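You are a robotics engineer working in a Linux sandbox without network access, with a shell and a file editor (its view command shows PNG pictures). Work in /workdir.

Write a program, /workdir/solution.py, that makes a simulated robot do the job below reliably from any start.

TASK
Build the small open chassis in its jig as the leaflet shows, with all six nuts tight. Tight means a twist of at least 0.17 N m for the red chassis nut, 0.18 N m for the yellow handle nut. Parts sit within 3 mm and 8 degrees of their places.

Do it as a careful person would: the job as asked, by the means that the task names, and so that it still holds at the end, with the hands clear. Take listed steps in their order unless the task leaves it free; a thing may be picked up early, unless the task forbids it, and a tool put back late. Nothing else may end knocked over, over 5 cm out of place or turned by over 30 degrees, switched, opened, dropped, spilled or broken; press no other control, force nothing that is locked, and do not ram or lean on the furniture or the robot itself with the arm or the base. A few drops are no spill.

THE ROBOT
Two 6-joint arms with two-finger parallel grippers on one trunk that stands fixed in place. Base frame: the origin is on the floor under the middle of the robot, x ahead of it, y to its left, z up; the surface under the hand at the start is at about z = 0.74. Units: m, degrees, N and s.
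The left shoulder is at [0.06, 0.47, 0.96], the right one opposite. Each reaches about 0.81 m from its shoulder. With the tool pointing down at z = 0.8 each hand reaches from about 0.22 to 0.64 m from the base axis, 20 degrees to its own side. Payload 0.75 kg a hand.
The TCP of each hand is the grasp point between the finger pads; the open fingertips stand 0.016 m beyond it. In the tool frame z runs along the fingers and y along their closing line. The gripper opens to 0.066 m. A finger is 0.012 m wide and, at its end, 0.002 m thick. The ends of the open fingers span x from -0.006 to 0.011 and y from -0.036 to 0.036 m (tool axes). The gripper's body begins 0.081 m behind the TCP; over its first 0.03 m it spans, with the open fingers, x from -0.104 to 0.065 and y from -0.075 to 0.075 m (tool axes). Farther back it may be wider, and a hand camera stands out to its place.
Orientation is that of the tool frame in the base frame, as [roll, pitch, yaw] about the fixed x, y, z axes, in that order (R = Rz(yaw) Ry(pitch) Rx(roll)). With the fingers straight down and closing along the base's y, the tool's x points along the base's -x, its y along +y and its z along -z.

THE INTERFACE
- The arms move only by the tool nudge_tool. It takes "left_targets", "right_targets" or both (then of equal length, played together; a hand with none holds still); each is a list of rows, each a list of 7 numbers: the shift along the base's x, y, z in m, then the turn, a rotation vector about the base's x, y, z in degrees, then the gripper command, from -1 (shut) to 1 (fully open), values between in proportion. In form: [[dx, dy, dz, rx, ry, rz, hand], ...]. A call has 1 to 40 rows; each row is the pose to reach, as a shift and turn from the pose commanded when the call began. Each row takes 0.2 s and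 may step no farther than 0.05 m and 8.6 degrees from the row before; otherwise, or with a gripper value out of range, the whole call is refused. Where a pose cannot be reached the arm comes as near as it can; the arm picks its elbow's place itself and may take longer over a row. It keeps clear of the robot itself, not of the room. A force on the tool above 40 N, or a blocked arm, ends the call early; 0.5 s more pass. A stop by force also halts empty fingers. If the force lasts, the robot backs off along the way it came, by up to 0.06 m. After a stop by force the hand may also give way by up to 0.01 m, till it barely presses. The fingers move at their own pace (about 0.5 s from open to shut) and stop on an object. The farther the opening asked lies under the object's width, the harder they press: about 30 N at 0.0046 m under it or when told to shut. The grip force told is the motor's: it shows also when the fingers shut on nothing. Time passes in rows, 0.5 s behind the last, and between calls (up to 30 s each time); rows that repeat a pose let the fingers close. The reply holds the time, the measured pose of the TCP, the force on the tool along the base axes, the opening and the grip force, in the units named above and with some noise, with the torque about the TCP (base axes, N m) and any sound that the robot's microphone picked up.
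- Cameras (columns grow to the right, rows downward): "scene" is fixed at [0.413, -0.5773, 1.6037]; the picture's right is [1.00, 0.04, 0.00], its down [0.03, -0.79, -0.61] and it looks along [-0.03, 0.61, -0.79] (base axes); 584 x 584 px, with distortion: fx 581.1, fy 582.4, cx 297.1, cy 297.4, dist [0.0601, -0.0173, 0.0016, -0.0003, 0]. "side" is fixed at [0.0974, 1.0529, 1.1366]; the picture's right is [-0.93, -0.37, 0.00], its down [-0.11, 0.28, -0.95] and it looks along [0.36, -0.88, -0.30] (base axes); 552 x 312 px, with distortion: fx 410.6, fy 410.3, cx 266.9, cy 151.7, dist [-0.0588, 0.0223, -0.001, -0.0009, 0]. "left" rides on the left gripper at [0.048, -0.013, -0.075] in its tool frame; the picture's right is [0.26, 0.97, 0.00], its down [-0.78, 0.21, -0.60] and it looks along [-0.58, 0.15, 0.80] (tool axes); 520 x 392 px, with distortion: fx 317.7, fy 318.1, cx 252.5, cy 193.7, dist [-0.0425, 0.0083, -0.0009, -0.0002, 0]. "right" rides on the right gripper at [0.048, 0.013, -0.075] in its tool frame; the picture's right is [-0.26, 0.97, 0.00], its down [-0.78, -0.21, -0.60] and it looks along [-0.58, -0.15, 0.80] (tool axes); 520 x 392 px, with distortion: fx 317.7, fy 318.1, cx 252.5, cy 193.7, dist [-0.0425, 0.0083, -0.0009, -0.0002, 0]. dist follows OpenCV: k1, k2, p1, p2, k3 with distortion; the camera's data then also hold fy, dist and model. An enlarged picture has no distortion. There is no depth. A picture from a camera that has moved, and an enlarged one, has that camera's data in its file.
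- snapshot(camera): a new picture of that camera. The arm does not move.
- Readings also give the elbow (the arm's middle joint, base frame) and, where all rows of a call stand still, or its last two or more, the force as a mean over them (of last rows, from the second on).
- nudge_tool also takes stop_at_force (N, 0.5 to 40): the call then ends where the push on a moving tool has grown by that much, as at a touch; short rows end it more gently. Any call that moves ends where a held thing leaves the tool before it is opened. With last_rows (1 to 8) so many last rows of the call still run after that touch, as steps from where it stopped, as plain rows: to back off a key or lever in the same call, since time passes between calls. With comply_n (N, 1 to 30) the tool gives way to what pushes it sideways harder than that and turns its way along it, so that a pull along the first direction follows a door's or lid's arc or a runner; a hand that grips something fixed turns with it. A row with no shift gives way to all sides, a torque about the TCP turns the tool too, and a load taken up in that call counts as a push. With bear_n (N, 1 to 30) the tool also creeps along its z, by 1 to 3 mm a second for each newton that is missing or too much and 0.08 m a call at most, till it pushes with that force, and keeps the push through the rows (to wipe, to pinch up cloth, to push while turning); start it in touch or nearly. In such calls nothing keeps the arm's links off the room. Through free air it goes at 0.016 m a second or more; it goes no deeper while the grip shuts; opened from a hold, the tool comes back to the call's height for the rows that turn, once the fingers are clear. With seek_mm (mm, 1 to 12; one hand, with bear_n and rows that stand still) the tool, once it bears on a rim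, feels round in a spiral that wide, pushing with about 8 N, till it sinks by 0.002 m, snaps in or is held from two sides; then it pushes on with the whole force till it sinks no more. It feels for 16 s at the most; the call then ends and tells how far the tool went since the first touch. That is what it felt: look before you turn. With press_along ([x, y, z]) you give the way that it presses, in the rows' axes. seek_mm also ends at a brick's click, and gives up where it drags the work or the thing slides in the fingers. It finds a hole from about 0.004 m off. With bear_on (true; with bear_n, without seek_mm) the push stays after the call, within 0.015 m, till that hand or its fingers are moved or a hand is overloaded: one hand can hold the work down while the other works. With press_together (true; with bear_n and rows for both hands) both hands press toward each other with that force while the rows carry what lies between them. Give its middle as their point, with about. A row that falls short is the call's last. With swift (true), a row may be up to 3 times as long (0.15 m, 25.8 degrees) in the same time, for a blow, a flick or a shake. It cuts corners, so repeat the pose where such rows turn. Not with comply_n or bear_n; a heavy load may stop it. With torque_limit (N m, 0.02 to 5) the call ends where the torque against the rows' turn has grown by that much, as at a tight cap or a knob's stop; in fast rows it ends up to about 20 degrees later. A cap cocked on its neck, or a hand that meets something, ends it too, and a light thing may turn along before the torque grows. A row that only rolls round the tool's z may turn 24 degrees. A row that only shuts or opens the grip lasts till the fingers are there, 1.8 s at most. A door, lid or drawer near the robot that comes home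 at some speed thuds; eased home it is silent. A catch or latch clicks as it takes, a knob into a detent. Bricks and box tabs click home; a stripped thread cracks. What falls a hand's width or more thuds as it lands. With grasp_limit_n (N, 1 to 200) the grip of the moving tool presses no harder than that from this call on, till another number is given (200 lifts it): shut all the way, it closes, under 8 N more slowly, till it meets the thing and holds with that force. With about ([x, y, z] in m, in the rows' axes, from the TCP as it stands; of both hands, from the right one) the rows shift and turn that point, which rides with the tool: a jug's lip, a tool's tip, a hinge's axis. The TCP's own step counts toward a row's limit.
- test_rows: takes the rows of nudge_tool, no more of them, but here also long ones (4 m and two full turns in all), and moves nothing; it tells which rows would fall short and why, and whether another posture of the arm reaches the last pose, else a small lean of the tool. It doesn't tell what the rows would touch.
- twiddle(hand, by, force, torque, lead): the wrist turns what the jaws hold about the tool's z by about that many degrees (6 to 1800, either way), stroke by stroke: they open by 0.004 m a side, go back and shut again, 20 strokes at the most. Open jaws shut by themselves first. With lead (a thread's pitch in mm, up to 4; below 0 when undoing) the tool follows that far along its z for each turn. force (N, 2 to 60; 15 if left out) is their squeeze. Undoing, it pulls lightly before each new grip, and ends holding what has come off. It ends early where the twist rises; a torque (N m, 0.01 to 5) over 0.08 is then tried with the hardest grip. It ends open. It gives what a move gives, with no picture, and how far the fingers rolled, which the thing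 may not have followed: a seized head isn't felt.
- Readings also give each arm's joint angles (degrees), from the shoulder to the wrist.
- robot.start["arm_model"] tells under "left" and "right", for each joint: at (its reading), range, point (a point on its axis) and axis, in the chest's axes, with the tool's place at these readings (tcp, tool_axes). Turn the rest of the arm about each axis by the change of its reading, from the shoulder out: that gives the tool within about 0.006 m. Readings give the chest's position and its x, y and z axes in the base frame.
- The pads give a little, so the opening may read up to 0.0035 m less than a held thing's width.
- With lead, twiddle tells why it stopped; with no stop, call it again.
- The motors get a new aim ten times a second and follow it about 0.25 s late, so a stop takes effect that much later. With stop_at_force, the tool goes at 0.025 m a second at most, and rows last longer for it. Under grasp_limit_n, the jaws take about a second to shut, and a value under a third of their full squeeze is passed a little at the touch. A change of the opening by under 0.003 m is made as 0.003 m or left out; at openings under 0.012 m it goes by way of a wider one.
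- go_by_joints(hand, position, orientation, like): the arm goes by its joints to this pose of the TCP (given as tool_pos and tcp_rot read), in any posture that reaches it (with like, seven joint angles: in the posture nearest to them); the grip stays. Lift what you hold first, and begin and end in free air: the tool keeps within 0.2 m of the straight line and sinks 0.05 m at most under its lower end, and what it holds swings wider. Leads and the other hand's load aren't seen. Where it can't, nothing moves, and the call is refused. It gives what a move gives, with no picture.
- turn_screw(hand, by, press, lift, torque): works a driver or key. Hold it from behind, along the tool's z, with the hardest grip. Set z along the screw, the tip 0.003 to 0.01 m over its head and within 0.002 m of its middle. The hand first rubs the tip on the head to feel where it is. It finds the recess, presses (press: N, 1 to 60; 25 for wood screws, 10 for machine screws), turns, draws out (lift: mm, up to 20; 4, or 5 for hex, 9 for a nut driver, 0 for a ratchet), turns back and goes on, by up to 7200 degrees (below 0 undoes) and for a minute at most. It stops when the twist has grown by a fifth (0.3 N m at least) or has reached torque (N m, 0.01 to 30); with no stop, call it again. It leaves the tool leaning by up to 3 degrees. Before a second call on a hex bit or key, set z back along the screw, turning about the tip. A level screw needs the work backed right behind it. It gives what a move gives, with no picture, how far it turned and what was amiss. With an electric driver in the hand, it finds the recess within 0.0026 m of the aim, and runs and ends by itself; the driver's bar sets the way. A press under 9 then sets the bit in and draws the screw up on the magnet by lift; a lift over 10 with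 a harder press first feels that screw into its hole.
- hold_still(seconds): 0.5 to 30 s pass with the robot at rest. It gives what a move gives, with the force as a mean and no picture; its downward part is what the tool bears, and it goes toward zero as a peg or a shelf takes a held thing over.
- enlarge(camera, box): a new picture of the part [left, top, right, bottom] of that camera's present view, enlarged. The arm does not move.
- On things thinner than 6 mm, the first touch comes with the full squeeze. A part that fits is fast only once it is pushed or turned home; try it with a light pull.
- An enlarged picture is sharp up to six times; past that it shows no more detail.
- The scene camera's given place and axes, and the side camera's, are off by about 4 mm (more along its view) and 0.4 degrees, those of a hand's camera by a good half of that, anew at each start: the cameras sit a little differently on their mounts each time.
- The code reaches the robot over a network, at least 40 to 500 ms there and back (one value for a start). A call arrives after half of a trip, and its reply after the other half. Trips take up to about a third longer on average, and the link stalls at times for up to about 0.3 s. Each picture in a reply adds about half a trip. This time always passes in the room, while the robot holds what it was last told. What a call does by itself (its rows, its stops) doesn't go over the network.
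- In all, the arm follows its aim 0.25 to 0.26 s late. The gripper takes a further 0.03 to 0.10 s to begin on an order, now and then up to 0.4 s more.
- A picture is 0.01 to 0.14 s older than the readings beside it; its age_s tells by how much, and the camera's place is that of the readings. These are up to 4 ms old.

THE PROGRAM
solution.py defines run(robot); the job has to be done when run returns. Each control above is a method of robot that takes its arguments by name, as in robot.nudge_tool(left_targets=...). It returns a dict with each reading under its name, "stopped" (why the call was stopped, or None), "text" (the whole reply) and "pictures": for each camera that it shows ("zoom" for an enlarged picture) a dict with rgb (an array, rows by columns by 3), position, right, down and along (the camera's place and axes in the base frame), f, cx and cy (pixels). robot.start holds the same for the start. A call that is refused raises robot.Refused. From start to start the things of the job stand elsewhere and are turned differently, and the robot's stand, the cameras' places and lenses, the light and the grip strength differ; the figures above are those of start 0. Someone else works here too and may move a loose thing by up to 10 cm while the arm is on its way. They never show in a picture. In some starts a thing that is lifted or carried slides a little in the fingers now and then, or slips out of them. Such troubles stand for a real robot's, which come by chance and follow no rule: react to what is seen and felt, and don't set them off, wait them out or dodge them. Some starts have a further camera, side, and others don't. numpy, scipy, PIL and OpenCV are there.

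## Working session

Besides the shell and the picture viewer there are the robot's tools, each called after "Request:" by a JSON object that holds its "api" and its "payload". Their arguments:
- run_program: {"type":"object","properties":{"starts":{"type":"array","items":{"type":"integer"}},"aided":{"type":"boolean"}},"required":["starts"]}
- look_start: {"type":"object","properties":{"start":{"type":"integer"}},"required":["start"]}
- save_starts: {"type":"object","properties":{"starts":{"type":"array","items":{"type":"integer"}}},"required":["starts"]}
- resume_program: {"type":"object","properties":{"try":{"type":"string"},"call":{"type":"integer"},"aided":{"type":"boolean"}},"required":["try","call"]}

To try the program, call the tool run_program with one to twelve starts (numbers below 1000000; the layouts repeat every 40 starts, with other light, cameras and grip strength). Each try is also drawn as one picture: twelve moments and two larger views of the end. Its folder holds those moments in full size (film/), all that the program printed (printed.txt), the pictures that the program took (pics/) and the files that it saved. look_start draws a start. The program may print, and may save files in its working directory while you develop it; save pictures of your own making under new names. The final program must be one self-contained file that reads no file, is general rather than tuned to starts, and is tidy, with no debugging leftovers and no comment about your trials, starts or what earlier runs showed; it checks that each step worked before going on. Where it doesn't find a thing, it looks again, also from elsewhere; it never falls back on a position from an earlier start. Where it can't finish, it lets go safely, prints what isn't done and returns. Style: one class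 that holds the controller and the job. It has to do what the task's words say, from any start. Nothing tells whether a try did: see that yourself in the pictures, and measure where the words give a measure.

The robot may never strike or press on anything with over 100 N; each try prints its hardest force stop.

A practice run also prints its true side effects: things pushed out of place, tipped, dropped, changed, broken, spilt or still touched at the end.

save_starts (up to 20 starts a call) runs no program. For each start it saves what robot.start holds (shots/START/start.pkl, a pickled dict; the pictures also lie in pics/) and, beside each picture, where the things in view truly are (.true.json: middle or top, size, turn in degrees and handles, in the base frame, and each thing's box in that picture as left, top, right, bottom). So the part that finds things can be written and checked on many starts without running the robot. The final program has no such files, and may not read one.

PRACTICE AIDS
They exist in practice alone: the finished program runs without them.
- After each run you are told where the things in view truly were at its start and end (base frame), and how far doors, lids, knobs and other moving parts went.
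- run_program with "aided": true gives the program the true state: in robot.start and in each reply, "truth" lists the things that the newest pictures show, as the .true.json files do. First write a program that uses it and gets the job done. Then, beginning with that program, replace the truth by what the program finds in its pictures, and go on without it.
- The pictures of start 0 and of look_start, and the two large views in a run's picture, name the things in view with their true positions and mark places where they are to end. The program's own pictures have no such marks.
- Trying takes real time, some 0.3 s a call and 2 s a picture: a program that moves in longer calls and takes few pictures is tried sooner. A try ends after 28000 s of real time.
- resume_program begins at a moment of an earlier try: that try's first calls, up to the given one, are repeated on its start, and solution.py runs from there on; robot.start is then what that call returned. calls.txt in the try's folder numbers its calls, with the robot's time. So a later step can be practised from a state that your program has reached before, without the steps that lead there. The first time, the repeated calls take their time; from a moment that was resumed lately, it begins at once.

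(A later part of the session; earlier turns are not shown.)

```bash
cd /workdir; ls; wc -l src/*.py solution.py; tail -60 solution.py
```

```text
__pycache__
a1.py
build.py
cal1.py
cal2.py
cal3.py
dbg.py
dev.py
devtools.py
dimfit.py
dimparts.py
dims.py
dimshapes.py
dimviews.pkl
e10.py
e11.py
e12.py
e13.py
e14.py
e15.py
e16.py
ed.py
exp1.py
exp2.py
exp3.py
exp4.py
exp5.py
exp6.py
exp7.py
exp8.py
exp9.py
expbase.py
fing.py
jigs.pkl
joined.py
kin0.py
lag1.py
lag2.py
lag3.py
lag4.py
lag5.py
lag6.py
lg.sh
n1.py
n2.py
n3.py
o1.py
p1.py
p2.py
p3.py
p4.py
p5.py
p6.py
p7.py
pics
pulls.py
q1.py
q2.py
r1.py
r2.py
r3.py
r4.py
r5.py
r6.py
rect.py
runs
s1.py
s2.py
s3.py
s4.py
s5.py
shots
sk.py
solution.py
src
src_old1
src_old2
src_old3
src_spin
st.py
start0
t1.py
t2.py
t3.py
util.py
v1.py
v2.py
v3.py
    87 src/a_geom.py
   133 src/b_shapes.py
   193 src/c_parts.py
   260 src/d_vision.py
    94 src/d_vision2.py
   201 src/e_arm.py
   235 src/f1_motion.py
   129 src/f2_seeing.py
   153 src/f2b_survey.py
   196 src/f3_planning.py
   291 src/f4_handling.py
   126 src/f5_nuts.py
    98 src/f6_job.py
  2387 solution.py
  4583 total
        for p in s.parts: p.tries=p.tries if isinstance(getattr(p,'tries',0),list) else []
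        return s
    @classmethod
    def open(cls,robot):
        t=robot.start['time_s']
        if t<1: return cls(robot)
        c=sorted(glob.glob('/workdir/runs/*/state_*_*_*.pkl'),key=lambda f:abs(float(f.split('_')[-2])-t))
        best=None
        for f in c[:6]:
            s=cls.load(robot,f); q=[a.q for a in s.arms.values()]; ChassisBuilder.read(s,robot.start)
            e=max(np.abs(a.q-b).max() for a,b in zip(s.arms.values(),q))/DEG+abs(float(f.split('_')[-2])-t)
            if best is None or e<best[0]: best=(e,s,f)
        log('RESUMED',best[2],best[0]); return best[1]
def go(robot,cls=None,**k):
    s=(cls or X).open(robot); s.__dict__.update(k)
    try: s.build()
    except Stop: print('stopped early')
    except Exception: log(traceback.format_exc()); print(traceback.format_exc()[-600:])
    s.say('END cpu %.0f'%time.process_time()); print('end',s.ncall,s.now,len(s.placed()),sum(p.tight for p in s.placed()))
def _meeting(s,g):
    m=ChassisBuilder.meeting(s,g); s.say('MEETING',m and ('%.1f'%m.cost,f1(m.source.posture/DEG),f1(s.joints_to(m.arm,m.take)/DEG),f1(apply(m.grasp,FINGERTIP)*1e3))); return m
def _sight_part(s,a,part,doubt):
    t=a.tool; ChassisBuilder.sight_part(s,a,part,doubt); s.say('  sighted',s.rel(a.tool,t))
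def _close_in(s,a,tool,tol):
    n,t=s.ncall,a.tool
    try: ChassisBuilder.close_in(s,a,tool,tol)
    finally:
        if s.ncall>n: s.felt=s.felt+[f'C{s.ncall-n}'+f1((t-tool)[:3,3]*1e3).replace(' ',',')]
X.meeting,X.sight_part,X.close_in=_meeting,_sight_part,_close_in


class T(X):
    todo=None; knock=False
    def seize(s,c,g):
        if not s.knock: return super().seize(c,g)
        s.knock=False; a=c.arm; p=c.source.part; around=obstacles([s.jig]+s.standing(p))
        d=max((p.pose[:3,1]*k for k in (1,-1)),key=lambda d:clearance([new_body(p.kind,pose(d*0.04)@p.pose)],around,0.04))
        if p.kind=='cross': s.move(a,raised(a.tool,0.05)); s.move(a,pose((p.pose[:3,3]-apply(a.tool,PAD))*[1,1,0])@a.tool)
        s.set_gap(a,FULL_GAP,rows=3); s.move(a,pose(d*(0.047 if p.kind=='handle' else 0.07)+EZ*0.003)@a.tool,step=0.01); s.rise(a,0.06)
        s.forget(p); raise RuntimeError('knocked over on purpose '+p.kind)
    def topple(s,name,ang):
        part=min(s.loose(name),key=lambda p:p.pose[0,3]); src=s.source_stop(part,OPEN_PLAY)
        s.knock=ang==0; c=s.best_carry([src],[src]); s.pick(c); a=c.arm
        around=obstacles([s.jig,s.leaflet]+s.standing()); scene=s.scene()
        spots=[p for p in s.table_spots(0.03) if -0.13<(p-s.jig.pose[:3,3])[0]<0.12 and 0.15<abs((p-s.jig.pose[:3,3])[1])<0.42]
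        spots=sorted(spots,key=lambda p:-norm(around.points[:,:2]-p[:2]).min())
        for p,h,yaw,sg,lt in itertools.product(spots[:25],(0.06,0.1),range(0,360,30),(1,-1),like_turns(name)[::max(1,KINDS[name].turns//4)]):
            q=s.joints_to(a,pose(p+EZ*h,rot_z(yaw*DEG)@rot_x(sg*ang*DEG))@lt@inverse(a.grasp))
            if strain(q)<1 and clearance(s.moving_bodies(a,q),scene,0.02)>0.008 and s.route(a,q):
                s.travel(a,q); a.held=None; s.set_gap(a,FULL_GAP,rows=4); s.move(a,a.tool@pose(-EZ*0.04)); s.forget(part); s.focus=p
                raise RuntimeError('toppled on purpose '+name)
        s.say('NO TOPPLE POSE')
    def next_step(s):
        if s.todo:
            t,s.todo=s.todo,None; s.topple(*t); return True
        return super().next_step()
def run(robot):
    x=robot.start['left_tool_pos'][0]
    L=[('handle',0),('cross',0),('handle',0),('carrier',80),('long',80),('handle',0),('yellow',72)]
    go(robot,T,todo=None if x in [0.3476, 0.3891, 0.4249, 0.3533, 0.2591] else L[round(x*1e4)%7],MAXSET=8)
```

Request:
{"api": "run_program", "payload": {"starts": [50,56,43,46,15,81,84,87,88,89,91,93]}}

```text
start 50: the program ran to its end; ended at 4706 s after 3240 calls; force stops 0; side effects: fr knob0 is still touched; picture: runs/032_start50/film.png
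truly, at the start (base frame, m): chassis foot middle [0.328, 0.405, 0.773], turned -133.0 degrees; chassis foot middle [0.261, 0.15, 0.773], turned 6.0 degrees; chassis foot middle [0.253, -0.162, 0.773], turned -170.0 degrees; chassis foot middle [0.311, -0.158, 0.773], turned -24.0 degrees; long black rail middle [0.386, 0.286, 0.755], turned -3.0 degrees; black cross rail middle [0.512, 0.391, 0.791], turned 0.0 degrees; silver upright middle [0.23, 0.391, 0.77], turned 61.0 degrees; blue board carrier middle [0.434, -0.13, 0.748], turned -5.0 degrees; long black rail middle [0.409, 0.342, 0.755], turned 3.0 degrees; black cross rail middle [0.465, 0.452, 0.791], turned 2.0 degrees; silver upright middle [0.352, 0.571, 0.77], turned 77.0 degrees; blue board carrier middle [0.46, -0.189, 0.748], turned 11.0 degrees; orange carrying handle middle [0.333, -0.028, 0.758], turned 169.0 degrees; red chassis nut middle [0.45, -0.303, 0.747], turned 113.0 degrees; red chassis nut middle [0.399, -0.276, 0.747], turned 19.0 degrees; red chassis nut middle [0.634, -0.161, 0.747], turned 40.0 degrees
truly, at the end (base frame, m): chassis foot middle [0.37, 0.01, 0.781], turned 180.0 degrees; chassis foot middle [0.49, 0.01, 0.781], turned 89.0 degrees; chassis foot middle [0.37, 0.19, 0.781], turned 178.0 degrees; chassis foot middle [0.49, 0.19, 0.781], turned -1.0 degrees; long black rail middle [0.371, 0.1, 0.778], turned -90.0 degrees; black cross rail middle [0.43, 0.189, 0.834], turned 0.0 degrees; silver upright middle [0.43, 0.189, 0.833], turned 90.0 degrees; blue board carrier middle [0.43, 0.065, 0.791], turned 179.0 degrees; long black rail middle [0.489, 0.099, 0.778], turned -90.0 degrees; black cross rail middle [0.43, 0.009, 0.834], turned 0.0 degrees; silver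 upright middle [0.43, 0.009, 0.833], turned 0.0 degrees; blue board carrier middle [0.43, 0.135, 0.791], turned -180.0 degrees; orange carrying handle middle [0.43, 0.099, 0.881], turned 90.0 degrees; red chassis nut middle [0.49, 0.19, 0.81], turned 142.0 degrees; red chassis nut middle [0.37, 0.01, 0.81], turned 50.0 degrees; red chassis nut middle [0.37, 0.19, 0.81], turned 77.0 degrees
281 527s the hand's camera does not see the long rail
1470 2483s the board carrier does not enter its place
1689 2731s the board carrier does not enter its place
1929 2999s the board carrier does not enter its place
2167 3285s the board carrier does not enter its place
2405 3556s the board carrier does not enter its place
2635 3805s the board carrier does not enter its place
2839 4055s the board carrier does not go down onto its seat
stopped early
end 3240 4705.6 17 4

start 56: the program ran to its end; ended at 3222 s after 2067 calls; force stops 0; side effects: none; picture: runs/032_start56/film.png
truly, at the start (base frame, m): chassis foot middle [0.252, 0.395, 0.773], turned -59.0 degrees; chassis foot middle [0.305, 0.225, 0.773], turned -66.0 degrees; chassis foot middle [0.277, -0.189, 0.773], turned 127.0 degrees; chassis foot middle [0.243, -0.075, 0.773], turned 64.0 degrees; long black rail middle [0.384, 0.285, 0.755], turned 0.0 degrees; black cross rail middle [0.492, 0.399, 0.791], turned -9.0 degrees; silver upright middle [0.377, 0.523, 0.77], turned 28.0 degrees; blue board carrier middle [0.437, -0.134, 0.748], turned 4.0 degrees; long black rail middle [0.318, 0.339, 0.755], turned -173.0 degrees; black cross rail middle [0.543, 0.468, 0.791], turned -13.0 degrees; silver upright middle [0.258, 0.515, 0.77], turned -20.0 degrees; blue board carrier middle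 [0.482, -0.208, 0.748], turned 2.0 degrees; orange carrying handle middle [0.405, -0.056, 0.758], turned -14.0 degrees; red chassis nut middle [0.332, -0.182, 0.747], turned -31.0 degrees; red chassis nut middle [0.389, -0.257, 0.747], turned -39.0 degrees; red chassis nut middle [0.276, -0.314, 0.747], turned -77.0 degrees
truly, at the end (base frame, m): chassis foot middle [0.49, 0.19, 0.781], turned -92.0 degrees; chassis foot middle [0.49, 0.01, 0.781], turned -91.0 degrees; chassis foot middle [0.37, 0.01, 0.781], turned 178.0 degrees; chassis foot middle [0.37, 0.19, 0.781], turned 88.0 degrees; long black rail middle [0.49, 0.099, 0.778], turned -90.0 degrees; black cross rail middle [0.43, 0.009, 0.834], turned 0.0 degrees; silver upright middle [0.43, 0.009, 0.833], turned -90.0 degrees; blue board carrier middle [0.43, 0.065, 0.791], turned 0.0 degrees; long black rail middle [0.37, 0.099, 0.778], turned 90.0 degrees; black cross rail middle [0.43, 0.189, 0.834], turned 0.0 degrees; silver upright middle [0.431, 0.189, 0.833], turned 0.0 degrees; blue board carrier middle [0.43, 0.134, 0.791], turned 180.0 degrees; orange carrying handle middle [0.431, 0.099, 0.881], turned -90.0 degrees; red chassis nut middle [0.49, 0.01, 0.81], turned 13.0 degrees; red chassis nut middle [0.37, 0.01, 0.81], turned -31.0 degrees; red chassis nut middle [0.49, 0.19, 0.81], turned -60.0 degrees
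The chassis is built and its six nuts are tight.
end 2067 3221.8 19 6

start 43: the program ran to its end; ended at 3150 s after 1950 calls; force stops 0; side effects: none; picture: runs/032_start43/film.png
truly, at the start (base frame, m): chassis foot middle [0.542, 0.229, 0.773], turned -30.0 degrees; chassis foot middle [0.294, 0.106, 0.773], turned -171.0 degrees; chassis foot middle [0.323, -0.266, 0.773], turned -175.0 degrees; chassis foot middle [0.332, 0.022, 0.773], turned -174.0 degrees; long black rail middle [0.379, 0.227, 0.755], turned -6.0 degrees; black cross rail middle [0.584, 0.34, 0.791], turned 2.0 degrees; silver upright middle [0.383, 0.452, 0.77], turned -106.0 degrees; blue board carrier middle [0.554, -0.302, 0.748], turned 6.0 degrees; long black rail middle [0.466, 0.289, 0.755], turned 7.0 degrees; black cross rail middle [0.524, 0.448, 0.791], turned -23.0 degrees; silver upright middle [0.349, 0.164, 0.77], turned 58.0 degrees; blue board carrier middle [0.563, -0.206, 0.748], turned 173.0 degrees; orange carrying handle middle [0.427, -0.111, 0.758], turned -23.0 degrees; red chassis nut middle [0.328, -0.22, 0.747], turned -48.0 degrees; red chassis nut middle [0.387, -0.251, 0.747], turned 48.0 degrees; red chassis nut middle [0.387, -0.321, 0.747], turned 19.0 degrees
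truly, at the end (base frame, m): chassis foot middle [0.54, 0.14, 0.781], turned -2.0 degrees; chassis foot middle [0.42, 0.14, 0.781], turned -92.0 degrees; chassis foot middle [0.42, -0.04, 0.781], turned -92.0 degrees; chassis foot middle [0.54, -0.04, 0.781], turned 178.0 degrees; long black rail middle [0.421, 0.05, 0.778], turned -90.0 degrees; black cross rail middle [0.48, 0.14, 0.834], turned 0.0 degrees; silver upright middle [0.481, 0.14, 0.833], turned -90.0 degrees; blue board carrier middle [0.481, 0.016, 0.791], turned 0.0 degrees; long black rail middle [0.541, 0.05, 0.778], turned -90.0 degrees; black cross rail middle [0.48, -0.04, 0.834], turned 1.0 degrees; silver upright middle [0.48, -0.039, 0.833], turned 90.0 degrees; blue board carrier middle [0.48, 0.085, 0.791], turned 0.0 degrees; orange carrying handle middle [0.481, 0.05, 0.881], turned -90.0 degrees; red chassis nut middle [0.42, 0.14, 0.81], turned -120.0 degrees; red chassis nut middle [0.54, -0.04, 0.81], turned 7.0 degrees; red chassis nut middle [0.54, 0.14, 0.81], turned 62.0 degrees
The chassis is built and its six nuts are tight.
end 1950 3150.1 19 6

start 46: the program ran to its end; ended at 3728 s after 2238 calls; force stops 0; side effects: none; picture: runs/032_start46/film.png
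truly, at the start (base frame, m): chassis foot middle [0.295, 0.07, 0.773], turned -55.0 degrees; chassis foot middle [0.34, 0.143, 0.773], turned -160.0 degrees; chassis foot middle [0.49, -0.149, 0.773], turned -115.0 degrees; chassis foot middle [0.539, -0.144, 0.773], turned -165.0 degrees; long black rail middle [0.462, 0.287, 0.755], turned -1.0 degrees; black cross rail middle [0.438, 0.398, 0.791], turned -2.0 degrees; silver upright middle [0.286, 0.211, 0.77], turned -16.0 degrees; blue board carrier middle [0.462, -0.072, 0.748], turned -8.0 degrees; long black rail middle [0.402, 0.332, 0.755], turned 5.0 degrees; black cross rail middle [0.393, 0.49, 0.791], turned -13.0 degrees; silver upright middle [0.308, 0.39, 0.77], turned -177.0 degrees; blue board carrier middle [0.445, -0.256, 0.748], turned -178.0 degrees; orange carrying handle middle [0.34, 0.003, 0.758], turned 89.0 degrees; red chassis nut middle [0.438, -0.156, 0.747], turned -124.0 degrees; red chassis nut middle [0.33, -0.207, 0.747], turned 163.0 degrees; red chassis nut middle [0.642, -0.228, 0.747], turned 95.0 degrees
truly, at the end (base frame, m): chassis foot middle [0.54, 0.01, 0.781], turned -1.0 degrees; chassis foot middle [0.42, 0.01, 0.781], turned 180.0 degrees; chassis foot middle [0.42, 0.19, 0.781], turned -92.0 degrees; chassis foot middle [0.54, 0.19, 0.781], turned -92.0 degrees; long black rail middle [0.54, 0.099, 0.778], turned -90.0 degrees; black cross rail middle [0.48, 0.01, 0.834], turned 0.0 degrees; silver upright middle [0.48, 0.009, 0.833], turned -1.0 degrees; blue board carrier middle [0.48, 0.064, 0.791], turned 0.0 degrees; long black rail middle [0.42, 0.099, 0.778], turned -90.0 degrees; black cross rail middle [0.48, 0.19, 0.834], turned 0.0 degrees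; silver upright middle [0.481, 0.189, 0.833], turned 180.0 degrees; blue board carrier middle [0.481, 0.134, 0.791], turned 0.0 degrees; orange carrying handle middle [0.48, 0.099, 0.881], turned 90.0 degrees; red chassis nut middle [0.42, 0.01, 0.81], turned -120.0 degrees; red chassis nut middle [0.54, 0.19, 0.81], turned 179.0 degrees; red chassis nut middle [0.42, 0.19, 0.81], turned 123.0 degrees
949 1580s the red nut has not come tight
The chassis is built and its six nuts are tight.
end 2238 3728.0 19 6

start 15: the program ran to its end; ended at 3914 s after 2362 calls; force stops 0; side effects: none; picture: runs/032_start15/film.png
truly, at the start (base frame, m): chassis foot middle [0.463, 0.292, 0.773], turned -126.0 degrees; chassis foot middle [0.345, 0.159, 0.773], turned -157.0 degrees; chassis foot middle [0.412, 0.272, 0.773], turned -64.0 degrees; chassis foot middle [0.623, -0.245, 0.773], turned 2.0 degrees; long black rail middle [0.527, 0.167, 0.755], turned 4.0 degrees; black cross rail middle [0.565, 0.299, 0.791], turned -3.0 degrees; silver upright middle [0.514, 0.405, 0.77], turned 39.0 degrees; blue board carrier middle [0.669, -0.405, 0.748], turned 45.0 degrees; long black rail middle [0.517, 0.218, 0.755], turned 5.0 degrees; black cross rail middle [0.564, 0.339, 0.791], turned -2.0 degrees; silver upright middle [0.341, -0.084, 0.77], turned -5.0 degrees; blue board carrier middle [0.449, -0.286, 0.748], turned -72.0 degrees; orange carrying handle middle [0.461, -0.149, 0.758], turned -17.0 degrees; red chassis nut middle [0.574, -0.408, 0.747], turned -118.0 degrees; red chassis nut middle [0.33, -0.324, 0.747], turned -85.0 degrees; red chassis nut middle [0.37, -0.394, 0.747], turned -142.0 degrees
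truly, at the end (base frame, m): chassis foot middle [0.47, -0.09, 0.781], turned -92.0 degrees; chassis foot middle [0.59, 0.09, 0.781], turned 180.0 degrees; chassis foot middle [0.47, 0.09, 0.781], turned -92.0 degrees; chassis foot middle [0.59, -0.09, 0.781], turned -2.0 degrees; long black rail middle [0.47, 0.0, 0.778], turned -90.0 degrees; black cross rail middle [0.531, -0.09, 0.834], turned 180.0 degrees; silver upright middle [0.531, -0.089, 0.833], turned 0.0 degrees; blue board carrier middle [0.529, 0.034, 0.791], turned 0.0 degrees; long black rail middle [0.589, -0.001, 0.778], turned -90.0 degrees; black cross rail middle [0.53, 0.09, 0.834], turned 180.0 degrees; silver upright middle [0.531, 0.089, 0.833], turned 90.0 degrees; blue board carrier middle [0.53, -0.035, 0.791], turned 180.0 degrees; orange carrying handle middle [0.53, -0.001, 0.881], turned 90.0 degrees; red chassis nut middle [0.59, -0.09, 0.81], turned -84.0 degrees; red chassis nut middle [0.47, -0.09, 0.81], turned -85.0 degrees; red chassis nut middle [0.59, 0.09, 0.81], turned -112.0 degrees
The chassis is built and its six nuts are tight.
end 2362 3914.2 19 6

start 81: the program ran to its end; ended at 3637 s after 2138 calls; force stops 0; side effects: none; picture: runs/032_start81/film.png
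truly, at the start (base frame, m): chassis foot middle [0.307, 0.385, 0.773], turned -105.0 degrees; chassis foot middle [0.318, -0.036, 0.773], turned 148.0 degrees; chassis foot middle [0.315, 0.193, 0.773], turned 136.0 degrees; chassis foot middle [0.372, 0.023, 0.773], turned -156.0 degrees; long black rail middle [0.434, 0.33, 0.755], turned -171.0 degrees; black cross rail middle [0.49, 0.461, 0.791], turned -2.0 degrees; silver upright middle [0.565, 0.591, 0.77], turned 69.0 degrees; blue board carrier middle [0.491, -0.119, 0.748], turned -2.0 degrees; long black rail middle [0.457, 0.393, 0.755], turned -174.0 degrees; black cross rail middle [0.598, 0.526, 0.791], turned 8.0 degrees; silver upright middle [0.384, 0.469, 0.77], turned -13.0 degrees; blue board carrier middle [0.366, -0.147, 0.748], turned 97.0 degrees; orange carrying handle middle [0.461, -0.031, 0.758], turned 6.0 degrees; red chassis nut middle [0.478, -0.257, 0.747], turned 15.0 degrees; red chassis nut middle [0.302, -0.222, 0.747], turned -143.0 degrees; red chassis nut middle [0.318, -0.153, 0.747], turned 100.0 degrees
truly, at the end (base frame, m): chassis foot middle [0.54, 0.24, 0.781], turned -92.0 degrees; chassis foot middle [0.54, 0.06, 0.781], turned 179.0 degrees; chassis foot middle [0.42, 0.06, 0.781], turned 88.0 degrees; chassis foot middle [0.42, 0.24, 0.781], turned 178.0 degrees; long black rail middle [0.419, 0.149, 0.778], turned 90.0 degrees; black cross rail middle [0.48, 0.239, 0.834], turned 0.0 degrees; silver upright middle [0.48, 0.059, 0.833], turned 90.0 degrees; blue board carrier middle [0.29, 0.038, 0.748], turned 90.0 degrees; long black rail middle [0.539, 0.149, 0.778], turned 90.0 degrees; black cross rail middle [0.479, 0.06, 0.834], turned 0.0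 degrees; silver upright middle [0.48, 0.239, 0.833], turned 0.0 degrees; blue board carrier middle [0.48, 0.184, 0.791], turned 180.0 degrees; orange carrying handle middle [0.48, 0.149, 0.881], turned -90.0 degrees; red chassis nut middle [0.42, 0.06, 0.81], turned 23.0 degrees; red chassis nut middle [0.54, 0.24, 0.81], turned -117.0 degrees; red chassis nut middle [0.54, 0.06, 0.81], turned 84.0 degrees
56 175s knocked over on purpose handle
1275 2131s the hand's camera does not see the board carrier
1471 2514s the upright does not go down onto its seat
The chassis is built and its six nuts are tight.
end 2138 3637.1 19 6

start 84: the program ran to its end; ended at 2732 s after 1708 calls; force stops 0; side effects: none; picture: runs/032_start84/film.png
truly, at the start (base frame, m): chassis foot middle [0.283, -0.075, 0.773], turned -156.0 degrees; chassis foot middle [0.246, 0.155, 0.773], turned 85.0 degrees; chassis foot middle [0.291, 0.074, 0.773], turned -92.0 degrees; chassis foot middle [0.316, -0.305, 0.773], turned 10.0 degrees; long black rail middle [0.393, 0.153, 0.755], turned 2.0 degrees; black cross rail middle [0.472, 0.259, 0.791], turned -4.0 degrees; silver upright middle [0.351, 0.428, 0.77], turned -157.0 degrees; blue board carrier middle [0.445, -0.236, 0.748], turned -1.0 degrees; long black rail middle [0.413, 0.206, 0.755], turned 0.0 degrees; black cross rail middle [0.476, 0.346, 0.791], turned 15.0 degrees; silver upright middle [0.342, 0.319, 0.77], turned 49.0 degrees; blue board carrier middle [0.424, -0.307, 0.748], turned -21.0 degrees; orange carrying handle middle [0.416, -0.186, 0.758], turned -2.0 degrees; red chassis nut middle [0.648, -0.336, 0.747], turned -38.0 degrees; red chassis nut middle [0.271, -0.382,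 0.747], turned 14.0 degrees; red chassis nut middle [0.265, -0.222, 0.747], turned -153.0 degrees
truly, at the end (base frame, m): chassis foot middle [0.37, -0.09, 0.781], turned -92.0 degrees; chassis foot middle [0.37, 0.09, 0.781], turned -2.0 degrees; chassis foot middle [0.49, 0.09, 0.781], turned -92.0 degrees; chassis foot middle [0.49, -0.09, 0.781], turned 0.0 degrees; long black rail middle [0.37, 0.0, 0.778], turned -90.0 degrees; black cross rail middle [0.431, -0.09, 0.834], turned 180.0 degrees; silver upright middle [0.43, 0.089, 0.833], turned 90.0 degrees; blue board carrier middle [0.43, -0.034, 0.791], turned 0.0 degrees; long black rail middle [0.49, 0.0, 0.778], turned -90.0 degrees; black cross rail middle [0.43, 0.09, 0.834], turned 0.0 degrees; silver upright middle [0.431, -0.089, 0.833], turned -91.0 degrees; blue board carrier middle [0.43, 0.036, 0.791], turned 0.0 degrees; orange carrying handle middle [0.431, -0.001, 0.881], turned 90.0 degrees; red chassis nut middle [0.49, 0.09, 0.81], turned -25.0 degrees; red chassis nut middle [0.37, -0.09, 0.81], turned 21.0 degrees; red chassis nut middle [0.37, 0.09, 0.81], turned 158.0 degrees
52 165s knocked over on purpose handle
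The chassis is built and its six nuts are tight.
end 1708 2731.7 19 6

start 87: the program ran to its end; ended at 3942 s after 1965 calls; force stops 0; side effects: none; picture: runs/032_start87/film.png
truly, at the start (base frame, m): chassis foot middle [0.479, 0.255, 0.773], turned 34.0 degrees; chassis foot middle [0.311, 0.329, 0.773], turned -6.0 degrees; chassis foot middle [0.531, -0.331, 0.773], turned -115.0 degrees; chassis foot middle [0.316, -0.042, 0.773], turned 11.0 degrees; long black rail middle [0.374, 0.107, 0.755], turned 18.0 degrees; black cross rail middle [0.633, 0.24, 0.791], turned 7.0 degrees; silver upright middle [0.416, 0.303, 0.77], turned 53.0 degrees; blue board carrier middle [0.443, -0.27, 0.748], turned -8.0 degrees; long black rail middle [0.437, 0.176, 0.755], turned -1.0 degrees; black cross rail middle [0.62, 0.319, 0.791], turned -30.0 degrees; silver upright middle [0.345, 0.24, 0.77], turned 25.0 degrees; blue board carrier middle [0.504, -0.451, 0.748], turned -101.0 degrees; orange carrying handle middle [0.46, -0.222, 0.758], turned 0.0 degrees; red chassis nut middle [0.308, -0.122, 0.747], turned 15.0 degrees; red chassis nut middle [0.323, -0.304, 0.747], turned 49.0 degrees; red chassis nut middle [0.645, -0.343, 0.747], turned 92.0 degrees
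truly, at the end (base frame, m): chassis foot middle [0.54, 0.04, 0.781], turned -1.0 degrees; chassis foot middle [0.42, 0.04, 0.781], turned -91.0 degrees; chassis foot middle [0.42, -0.14, 0.781], turned -92.0 degrees; chassis foot middle [0.54, -0.14, 0.781], turned -92.0 degrees; long black rail middle [0.54, -0.05, 0.778], turned 90.0 degrees; black cross rail middle [0.481, -0.14, 0.834], turned 180.0 degrees; silver upright middle [0.481, -0.139, 0.833], turned 0.0 degrees; blue board carrier middle [0.48, -0.015, 0.791], turned 0.0 degrees; long black rail middle [0.42, -0.05, 0.778], turned -90.0 degrees; black cross rail middle [0.48, 0.039, 0.834], turned -1.0 degrees; silver upright middle [0.48, 0.039, 0.833], turned 0.0 degrees; blue board carrier middle [0.48, -0.084, 0.791], turned 180.0 degrees; orange carrying handle middle [0.481, -0.05, 0.881], turned 90.0 degrees; red chassis nut middle [0.54, 0.04, 0.81], turned -2.0 degrees; red chassis nut middle [0.42, -0.14, 0.81], turned 28.0 degrees; red chassis nut middle [0.42, 0.04, 0.81], turned 121.0 degrees
53 178s knocked over on purpose handle
738 1515s the hand's camera does not see the red nut
The chassis is built and its six nuts are tight.
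end 1965 3941.5 19 6

start 88: the program ran to its end; ended at 3198 s after 1733 calls; force stops 0; side effects: none; picture: runs/032_start88/film.png
truly, at the start (base frame, m): chassis foot middle [0.38, 0.438, 0.773], turned 31.0 degrees; chassis foot middle [0.267, -0.192, 0.773], turned -115.0 degrees; chassis foot middle [0.298, -0.354, 0.773], turned 44.0 degrees; chassis foot middle [0.324, -0.215, 0.773], turned 179.0 degrees; long black rail middle [0.333, 0.136, 0.755], turned 180.0 degrees; black cross rail middle [0.41, 0.282, 0.791], turned 0.0 degrees; silver upright middle [0.409, 0.177, 0.77], turned 81.0 degrees; blue board carrier middle [0.422, -0.274, 0.748], turned 6.0 degrees; long black rail middle [0.412, 0.236, 0.755], turned -1.0 degrees; black cross rail middle [0.33, 0.361, 0.791], turned 15.0 degrees; silver upright middle [0.253, 0.205, 0.77], turned 147.0 degrees; blue board carrier middle [0.619, -0.298, 0.748], turned 169.0 degrees; orange carrying handle middle [0.423, -0.168, 0.758], turned -2.0 degrees; red chassis nut middle [0.643, -0.385, 0.747], turned 174.0 degrees; red chassis nut middle [0.255, -0.272, 0.747], turned -72.0 degrees; red chassis nut middle [0.459, -0.362, 0.747], turned -131.0 degrees
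truly, at the end (base frame, m): chassis foot middle [0.49, 0.09, 0.781], turned -1.0 degrees; chassis foot middle [0.49, -0.09, 0.781], turned 178.0 degrees; chassis foot middle [0.37, -0.09, 0.781], turned 88.0 degrees; chassis foot middle [0.37, 0.09, 0.781], turned -91.0 degrees; long black rail middle [0.369, 0.0, 0.778], turned 90.0 degrees; black cross rail middle [0.43, 0.09, 0.834], turned 0.0 degrees; silver upright middle [0.431, -0.089, 0.833], turned 90.0 degrees; blue board carrier middle [0.43, -0.034, 0.791], turned 0.0 degrees; long black rail middle [0.49, 0.0, 0.778], turned -90.0 degrees; black cross rail middle [0.43, -0.09, 0.834], turned 180.0 degrees; silver upright middle [0.43, 0.089, 0.833], turned 90.0 degrees; blue board carrier middle [0.43, 0.036, 0.791], turned -180.0 degrees; orange carrying handle middle [0.43, 0.001, 0.881], turned 90.0 degrees; red chassis nut middle [0.49, 0.09, 0.81], turned -115.0 degrees; red chassis nut middle [0.49, -0.09, 0.81], turned -83.0 degrees; red chassis nut middle [0.37, 0.09, 0.81], turned -78.0 degrees
62 217s knocked over on purpose cross
The chassis is built and its six nuts are tight.
end 1733 3198.3 19 6

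start 89: the program ran to its end; ended at 3739 s after 2184 calls; force stops 0; side effects: none; picture: runs/032_start89/film.png
truly, at the start (base frame, m): chassis foot middle [0.468, -0.226, 0.773], turned -128.0 degrees; chassis foot middle [0.345, 0.106, 0.773], turned 36.0 degrees; chassis foot middle [0.439, -0.17, 0.773], turned -19.0 degrees; chassis foot middle [0.395, -0.268, 0.773], turned -12.0 degrees; long black rail middle [0.468, 0.219, 0.755], turned 12.0 degrees; black cross rail middle [0.553, 0.342, 0.791], turned -7.0 degrees; silver upright middle [0.303, 0.165, 0.77], turned -31.0 degrees; blue board carrier middle [0.633, -0.38, 0.748], turned 177.0 degrees; long black rail middle [0.44, 0.288, 0.755], turned 1.0 degrees; black cross rail middle [0.566, 0.415, 0.791], turned -23.0 degrees; silver upright middle [0.342, 0.448, 0.77], turned 30.0 degrees; blue board carrier middle [0.573, -0.231, 0.748], turned -129.0 degrees; orange carrying handle middle [0.443, -0.109, 0.758], turned 2.0 degrees; red chassis nut middle [0.359, -0.413, 0.747], turned 84.0 degrees; red chassis nut middle [0.501, -0.352, 0.747], turned 14.0 degrees; red chassis nut middle [0.35, -0.233, 0.747], turned 159.0 degrees
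truly, at the end (base frame, m): chassis foot middle [0.42, -0.04, 0.781], turned -92.0 degrees; chassis foot middle [0.54, 0.14, 0.781], turned 88.0 degrees; chassis foot middle [0.54, -0.04, 0.781], turned -1.0 degrees; chassis foot middle [0.42, 0.14, 0.781], turned 88.0 degrees; long black rail middle [0.54, 0.05, 0.778], turned -90.0 degrees; black cross rail middle [0.48, 0.139, 0.834], turned 0.0 degrees; silver upright middle [0.48, -0.041, 0.833], turned -89.0 degrees; blue board carrier middle [0.48, 0.015, 0.791], turned -180.0 degrees; long black rail middle [0.419, 0.05, 0.778], turned -90.0 degrees; black cross rail middle [0.48, -0.04, 0.834], turned 1.0 degrees; silver upright middle [0.48, 0.139, 0.833], turned 0.0 degrees; blue board carrier middle [0.48, 0.085, 0.791], turned 0.0 degrees; orange carrying handle middle [0.481, 0.049, 0.881], turned 90.0 degrees; red chassis nut middle [0.54, 0.14, 0.81], turned 125.0 degrees; red chassis nut middle [0.54, -0.04, 0.81], turned 55.0 degrees; red chassis nut middle [0.42, 0.14, 0.81], turned -121.0 degrees
56 182s knocked over on purpose handle
323 598s the hand's camera does not see the long rail
1028 1748s the red nut has not come tight
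The chassis is built and its six nuts are tight.
end 2184 3739.1 19 6

start 91: the program ran to its end; ended at 4089 s after 2054 calls; force stops 0; side effects: none; picture: runs/032_start91/film.png
truly, at the start (base frame, m): chassis foot middle [0.318, 0.024, 0.773], turned -133.0 degrees; chassis foot middle [0.397, 0.415, 0.773], turned 29.0 degrees; chassis foot middle [0.301, -0.039, 0.773], turned 91.0 degrees; chassis foot middle [0.346, -0.027, 0.773], turned -131.0 degrees; long black rail middle [0.313, 0.351, 0.755], turned 84.0 degrees; black cross rail middle [0.508, 0.357, 0.791], turned 1.0 degrees; silver upright middle [0.494, 0.442, 0.77], turned 19.0 degrees; blue board carrier middle [0.498, -0.168, 0.748], turned -2.0 degrees; long black rail middle [0.479, 0.267, 0.755], turned 21.0 degrees; black cross rail middle [0.539, 0.4, 0.791], turned -3.0 degrees; silver upright middle [0.353, 0.079, 0.77], turned 104.0 degrees; blue board carrier middle [0.545, -0.331, 0.748], turned 175.0 degrees; orange carrying handle middle [0.465, -0.121, 0.758], turned 3.0 degrees; red chassis nut middle [0.386, -0.273, 0.747], turned 177.0 degrees; red chassis nut middle [0.342, -0.171, 0.747], turned -40.0 degrees; red chassis nut middle [0.624, -0.395, 0.747], turned 61.0 degrees
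truly, at the end (base frame, m): chassis foot middle [0.42, -0.04, 0.781], turned -92.0 degrees; chassis foot middle [0.42, 0.14, 0.781], turned -2.0 degrees; chassis foot middle [0.54, -0.04, 0.781], turned 89.0 degrees; chassis foot middle [0.54, 0.14, 0.781], turned -92.0 degrees; long black rail middle [0.42, 0.05, 0.778], turned 90.0 degrees; black cross rail middle [0.48, -0.039, 0.834], turned 180.0 degrees; silver upright middle [0.481, 0.14, 0.833], turned 0.0 degrees; blue board carrier middle [0.48, 0.085, 0.791], turned -180.0 degrees; long black rail middle [0.54, 0.05, 0.778], turned -90.0 degrees; black cross rail middle [0.481, 0.14, 0.834], turned 180.0 degrees; silver upright middle [0.481, -0.039, 0.833], turned 90.0 degrees; blue board carrier middle [0.48, 0.015, 0.791], turned -180.0 degrees; orange carrying handle middle [0.481, 0.05, 0.881], turned 90.0 degrees; red chassis nut middle [0.42, 0.14, 0.81], turned -119.0 degrees; red chassis nut middle [0.54, 0.14, 0.81], turned -57.0 degrees; red chassis nut middle [0.54, -0.04, 0.81], turned 82.0 degrees
57 195s knocked over on purpose handle
1360 2667s stopped in row 5 (left hand): the held thing left the tool; the commanded pose is now the measured one
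The chassis is built and its six nuts are tight.
end 2054 4089.0 19 6

start 93: the program ran to its end; ended at 4416 s after 2388 calls; force stops 0; side effects: none; picture: runs/032_start93/film.png
truly, at the start (base frame, m): chassis foot middle [0.34, 0.294, 0.773], turned 135.0 degrees; chassis foot middle [0.353, 0.358, 0.773], turned 144.0 degrees; chassis foot middle [0.365, 0.237, 0.773], turned -1.0 degrees; chassis foot middle [0.377, 0.113, 0.773], turned -42.0 degrees; long black rail middle [0.482, 0.162, 0.755], turned 4.0 degrees; black cross rail middle [0.463, 0.294, 0.791], turned 2.0 degrees; silver upright middle [0.661, 0.336, 0.77], turned 62.0 degrees; blue board carrier middle [0.5, -0.254, 0.748], turned 151.0 degrees; long black rail middle [0.509, 0.228, 0.755], turned 2.0 degrees; black cross rail middle [0.507, 0.356, 0.791], turned 6.0 degrees; silver upright middle [0.4, 0.38, 0.77], turned 49.0 degrees; blue board carrier middle [0.429, -0.441, 0.748], turned 18.0 degrees; orange carrying handle middle [0.488, -0.161, 0.758], turned -7.0 degrees; red chassis nut middle [0.591, -0.45, 0.747], turned -154.0 degrees; red chassis nut middle [0.463, -0.335, 0.747], turned 137.0 degrees; red chassis nut middle [0.403, -0.326, 0.747], turned -150.0 degrees
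truly, at the end (base frame, m): chassis foot middle [0.59, -0.09, 0.781], turned 89.0 degrees; chassis foot middle [0.47, -0.09, 0.781], turned 179.0 degrees; chassis foot middle [0.47, 0.09, 0.781], turned -2.0 degrees; chassis foot middle [0.59, 0.09, 0.781], turned -1.0 degrees; long black rail middle [0.591, 0.0, 0.778], turned -90.0 degrees; black cross rail middle [0.531, 0.089, 0.834], turned 0.0 degrees; silver upright middle [0.531, 0.09, 0.833], turned 90.0 degrees; blue board carrier middle [0.531, -0.035, 0.791], turned -180.0 degrees; long black rail middle [0.471, 0.0, 0.778], turned 90.0 degrees; black cross rail middle [0.531, -0.089, 0.834], turned 180.0 degrees; silver upright middle [0.531, -0.089, 0.833], turned 0.0 degrees; blue board carrier middle [0.531, 0.034, 0.791], turned -180.0 degrees; orange carrying handle middle [0.531, 0.0, 0.881], turned 90.0 degrees; red chassis nut middle [0.59, 0.09, 0.81], turned -121.0 degrees; red chassis nut middle [0.59, -0.09, 0.81], turned 108.0 degrees; red chassis nut middle [0.47, 0.09, 0.81], turned -60.0 degrees
57 190s toppled on purpose carrier
The chassis is built and its six nuts are tight.
end 2388 4416.0 19 6
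```

```bash
cd /workdir; cat lg.sh; ls runs/032_start81 | head -30; grep -n "" runs/032_start81/log.txt | wc -l; ./lg.sh 032_start81 1150 1400 220
```

```text
#!/bin/bash
# lg.sh run from to : compact log
awk -v a=${2:-0} -v b=${3:-99999} '$1>=a && $1<=b' runs/$1/log.txt | grep -v "DUMP\|travel\|  fit[0-9]\|TEXT.*allow a turn" | sed 's/  */ /g' | cut -c1-${4:-150}
calls.txt
film
film.png
fit001.jpg
fit002.jpg
fit003.jpg
fit004.jpg
fit005.jpg
fit006.jpg
fit007.jpg
fit008.jpg
fit009.jpg
fit010.jpg
fit011.jpg
fit012.jpg
fit013.jpg
fit014.jpg
fit015.jpg
fit016.jpg
fit017.jpg
fit018.jpg
fit019.jpg
fit020.jpg
fit021.jpg
fit022.jpg
fit023.jpg
fit024.jpg
fit025.jpg
fit026.jpg
fit027.jpg
767
1181 1962s felt 21.1/8(-0-0.1) 21.1/6(-1-0.0) 21.1/2(-1-0.1) 21.1/4(-1-0.0) 21.1/6(-1-0.0) 21.1/9(-1-0.0) 21.1/8(-1-0.0) 21.1/5(-1-0.0) 21.1/6(-1-0.1) 21.1/3(-1+0.0) 21.1/8(-1-0.0) 21.1/6(-1-0.0) 21.1/7(-1-0.1) 21.1/7(-1
1181 1962s PULLED True
1183 1964s felt o-1
1186 1964s measured red [-0.1 0.1 0.3 0.4 -0.0 -0.8] F [0.2 0.7 -7.0] gap 31.5
1186 1964s TIGHT red [-60.3 90.0 62.8 0.2 -0.4 119.2]
1187 1967s PLAN carrier left cost 2.8 w 18.000000000000004 tip [-20.0 0.0 5.0] lean 30 from [-114.6 -297.3 0.0 0.0 -0.0 97.2] to [0.1 -35.0 42.5 0.0 0.0 0.0] 0.1s
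1196 1984s settle 1 q3 48 [1.0 -1.2 5.3 -0.1 0.2 -0.1]
1199 1989s picked gap 16.9 sq 28.7 tips in part [19.9 0.2 4.0]
1204 1998s measured carrier [0.3 0.2 22.9 0.2 -0.2 0.1] F [1.3 -1.9 5.1] gap 16.9
1210 2005s settle 6 q3 91 [0.8 -1.1 3.6 -0.5 0.2 0.0]
1213 2005s measured carrier [-0.6 -2.1 13.4 -0.4 0.1 0.3] F [1.6 -0.9 -2.1] gap 16.9
1226 2020s settle 13 q3 91 [0.6 -0.6 4.6 0.1 -0.2 -0.0]
1230 2022s measured carrier [-1.4 0.4 7.0 0.9 0.3 0.0] F [-4.1 5.4 2.8] gap 16.9
1234 2025s measured carrier [1.1 -0.2 0.2 0.3 0.1 0.1] F [-0.1 -1.1 5.4] gap 16.9
1239 2029s measured carrier [0.9 -0.3 0.2 0.4 0.0 0.0] F [8.2 -8.6 -5.3] gap 24.0
1239 2029s DELIVERED carrier [0.0 -36.3 42.5 -0.0 0.0 -179.9] True
1240 2032s PLAN carrier right cost 2.1 w 18.000000000000004 tip [0.0 0.0 2.5] lean 0 from [10.7 -269.0 0.0 0.0 -0.0 178.3] to [-189.7 -200.3 0.0 0.0 -0.0 90.0] relay 12.7s
1252 2080s settle 1 q3 59 [0.5 1.6 5.4 0.1 -0.2 0.0]
1255 2084s picked gap 16.9 sq 29.1 tips in part [1.0 0.1 3.4]
1260 2092s measured carrier [-2.0 -0.2 13.4 -0.2 -0.2 0.0] F [0.5 1.1 3.9] gap 16.9
1264 2098s DELIVERED carrier [-189.1 -200.4 0.0 -0.0 0.0 -89.7] False
1265 2099s PLAN carrier left cost 1.5 w 18.000000000000004 tip [-20.0 0.0 3.4] lean 10 from [-189.1 -200.4 0.0 -0.0 0.0 -89.7] to [-0.1 35.0 42.6 0.0 0.0 0.0] 0.2s
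1275 2131s SETBACK RuntimeError("the hand's camera does not see the board carrier") < next_step:2383 next_step:2307 next_step:2154 pick:2268 pick:1845 locate:1776
1285 2160s SURVEY [279.9 -58.5 744.5] missing {} 65s
1285 2160s upright[85.5 440.3 0.0 0.0] upright[-97.1 318.3 0.0 0.0] yellow[102.8 -392.0 -0.0 0.0] yellow[152.0 -357.9 -0.0 0.0] handle[-19.4 -192.0 10.3 92.0] foot*[60.8 -89.0 8.3 0.0] foot*[-59.6 -88.9 8.3 0.0] foot*[60
1286 2192s PLAN carrier left cost 1.2 w 18.000000000000004 tip [-40.0 0.0 2.5] lean 0 from [0.1 -39.8 47.4 0.3 -3.4 -2.7] to [-0.1 35.0 42.6 0.0 0.0 0.0] 0.2s
1297 2222s settle 0 q3 69 [1.0 -0.8 6.0 0.1 0.0 -0.0]
1300 2227s picked gap 16.9 sq 29.3 tips in part [-40.2 0.1 2.2]
1305 2232s measured carrier [0.5 -1.5 17.5 0.1 -0.6 0.2] F [1.9 -1.1 3.8] gap 16.9
1316 2245s settle 11 q3 84 [0.6 -0.9 3.9 -0.2 -0.0 0.1]
1319 2245s measured carrier [-0.4 -2.0 13.9 -0.1 -0.0 0.1] F [0.8 -0.4 -1.7] gap 16.9
1325 2253s settle 6 q3 84 [0.7 -0.6 4.1 -0.1 0.0 0.1]
1329 2255s measured carrier [-1.5 -0.3 5.8 0.5 0.5 0.2] F [-6.3 5.5 0.6] gap 16.9
1333 2257s measured carrier [1.0 -0.6 0.2 0.3 0.1 0.2] F [6.1 -4.8 9.4] gap 16.9
1338 2262s measured carrier [1.0 -0.5 0.2 0.3 0.0 0.1] F [2.5 -3.1 -7.3] gap 24.0
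1338 2262s DELIVERED carrier [-0.1 33.6 42.6 -0.0 -0.0 0.0] True
1339 2265s PLAN upright left cost 0.9 w 20.0 tip [0.0 0.0 45.7] lean 20 from [85.5 440.3 0.0 0.0 -0.0 68.4] to [0.2 -90.0 62.5 0.0 0.0 0.0] 0.0s
1348 2282s settle 1 q3 91 [2.0 1.1 5.8 0.2 -0.3 0.4]
1351 2287s picked gap 18.9 sq 29.3 tips in part [-0.1 -0.2 45.0]
1356 2297s measured upright [0.2 -0.9 92.6 -0.4 -0.0 -0.1] F [15.3 -18.6 1.7] gap 18.9
1368 2311s settle 12 q3 50 [0.6 -0.8 5.7 -0.4 -0.1 0.0]
1371 2311s measured upright [-0.2 -1.9 88.8 -0.4 -0.0 0.3] F [7.8 -8.9 -0.5] gap 18.9
1377 2319s settle 6 q3 50 [0.5 -0.7 5.1 0.1 0.2 -0.1]
1381 2321s measured upright [-0.8 -0.6 77.9 0.7 0.9 -0.3] F [-11.4 13.9 -2.7] gap 18.9
1385 2327s measured upright [0.1 -0.4 5.5 -0.0 0.7 0.1] F [0.7 -4.0 14.5] gap 18.9
1390 2344s measured upright [0.2 -0.2 1.7 0.2 0.1 0.1] F [-8.4 11.1 3.2] gap 18.9
1395 2349s measured upright [0.5 0.1 0.3 -0.2 -0.1 -0.5] F [1.2 -0.7 -6.9] gap 26.0
1395 2349s DELIVERED upright [0.1 -90.7 62.5 0.0 -0.0 89.7] True
1396 2352s PLAN upright left cost 0.0 w 20.0 tip [0.0 0.0 44.0] lean 0 from [-97.1 318.3 0.0 0.0 -0.0 77.3] to [-0.2 90.0 62.6 0.0 0.0 0.0] 0.0s
```

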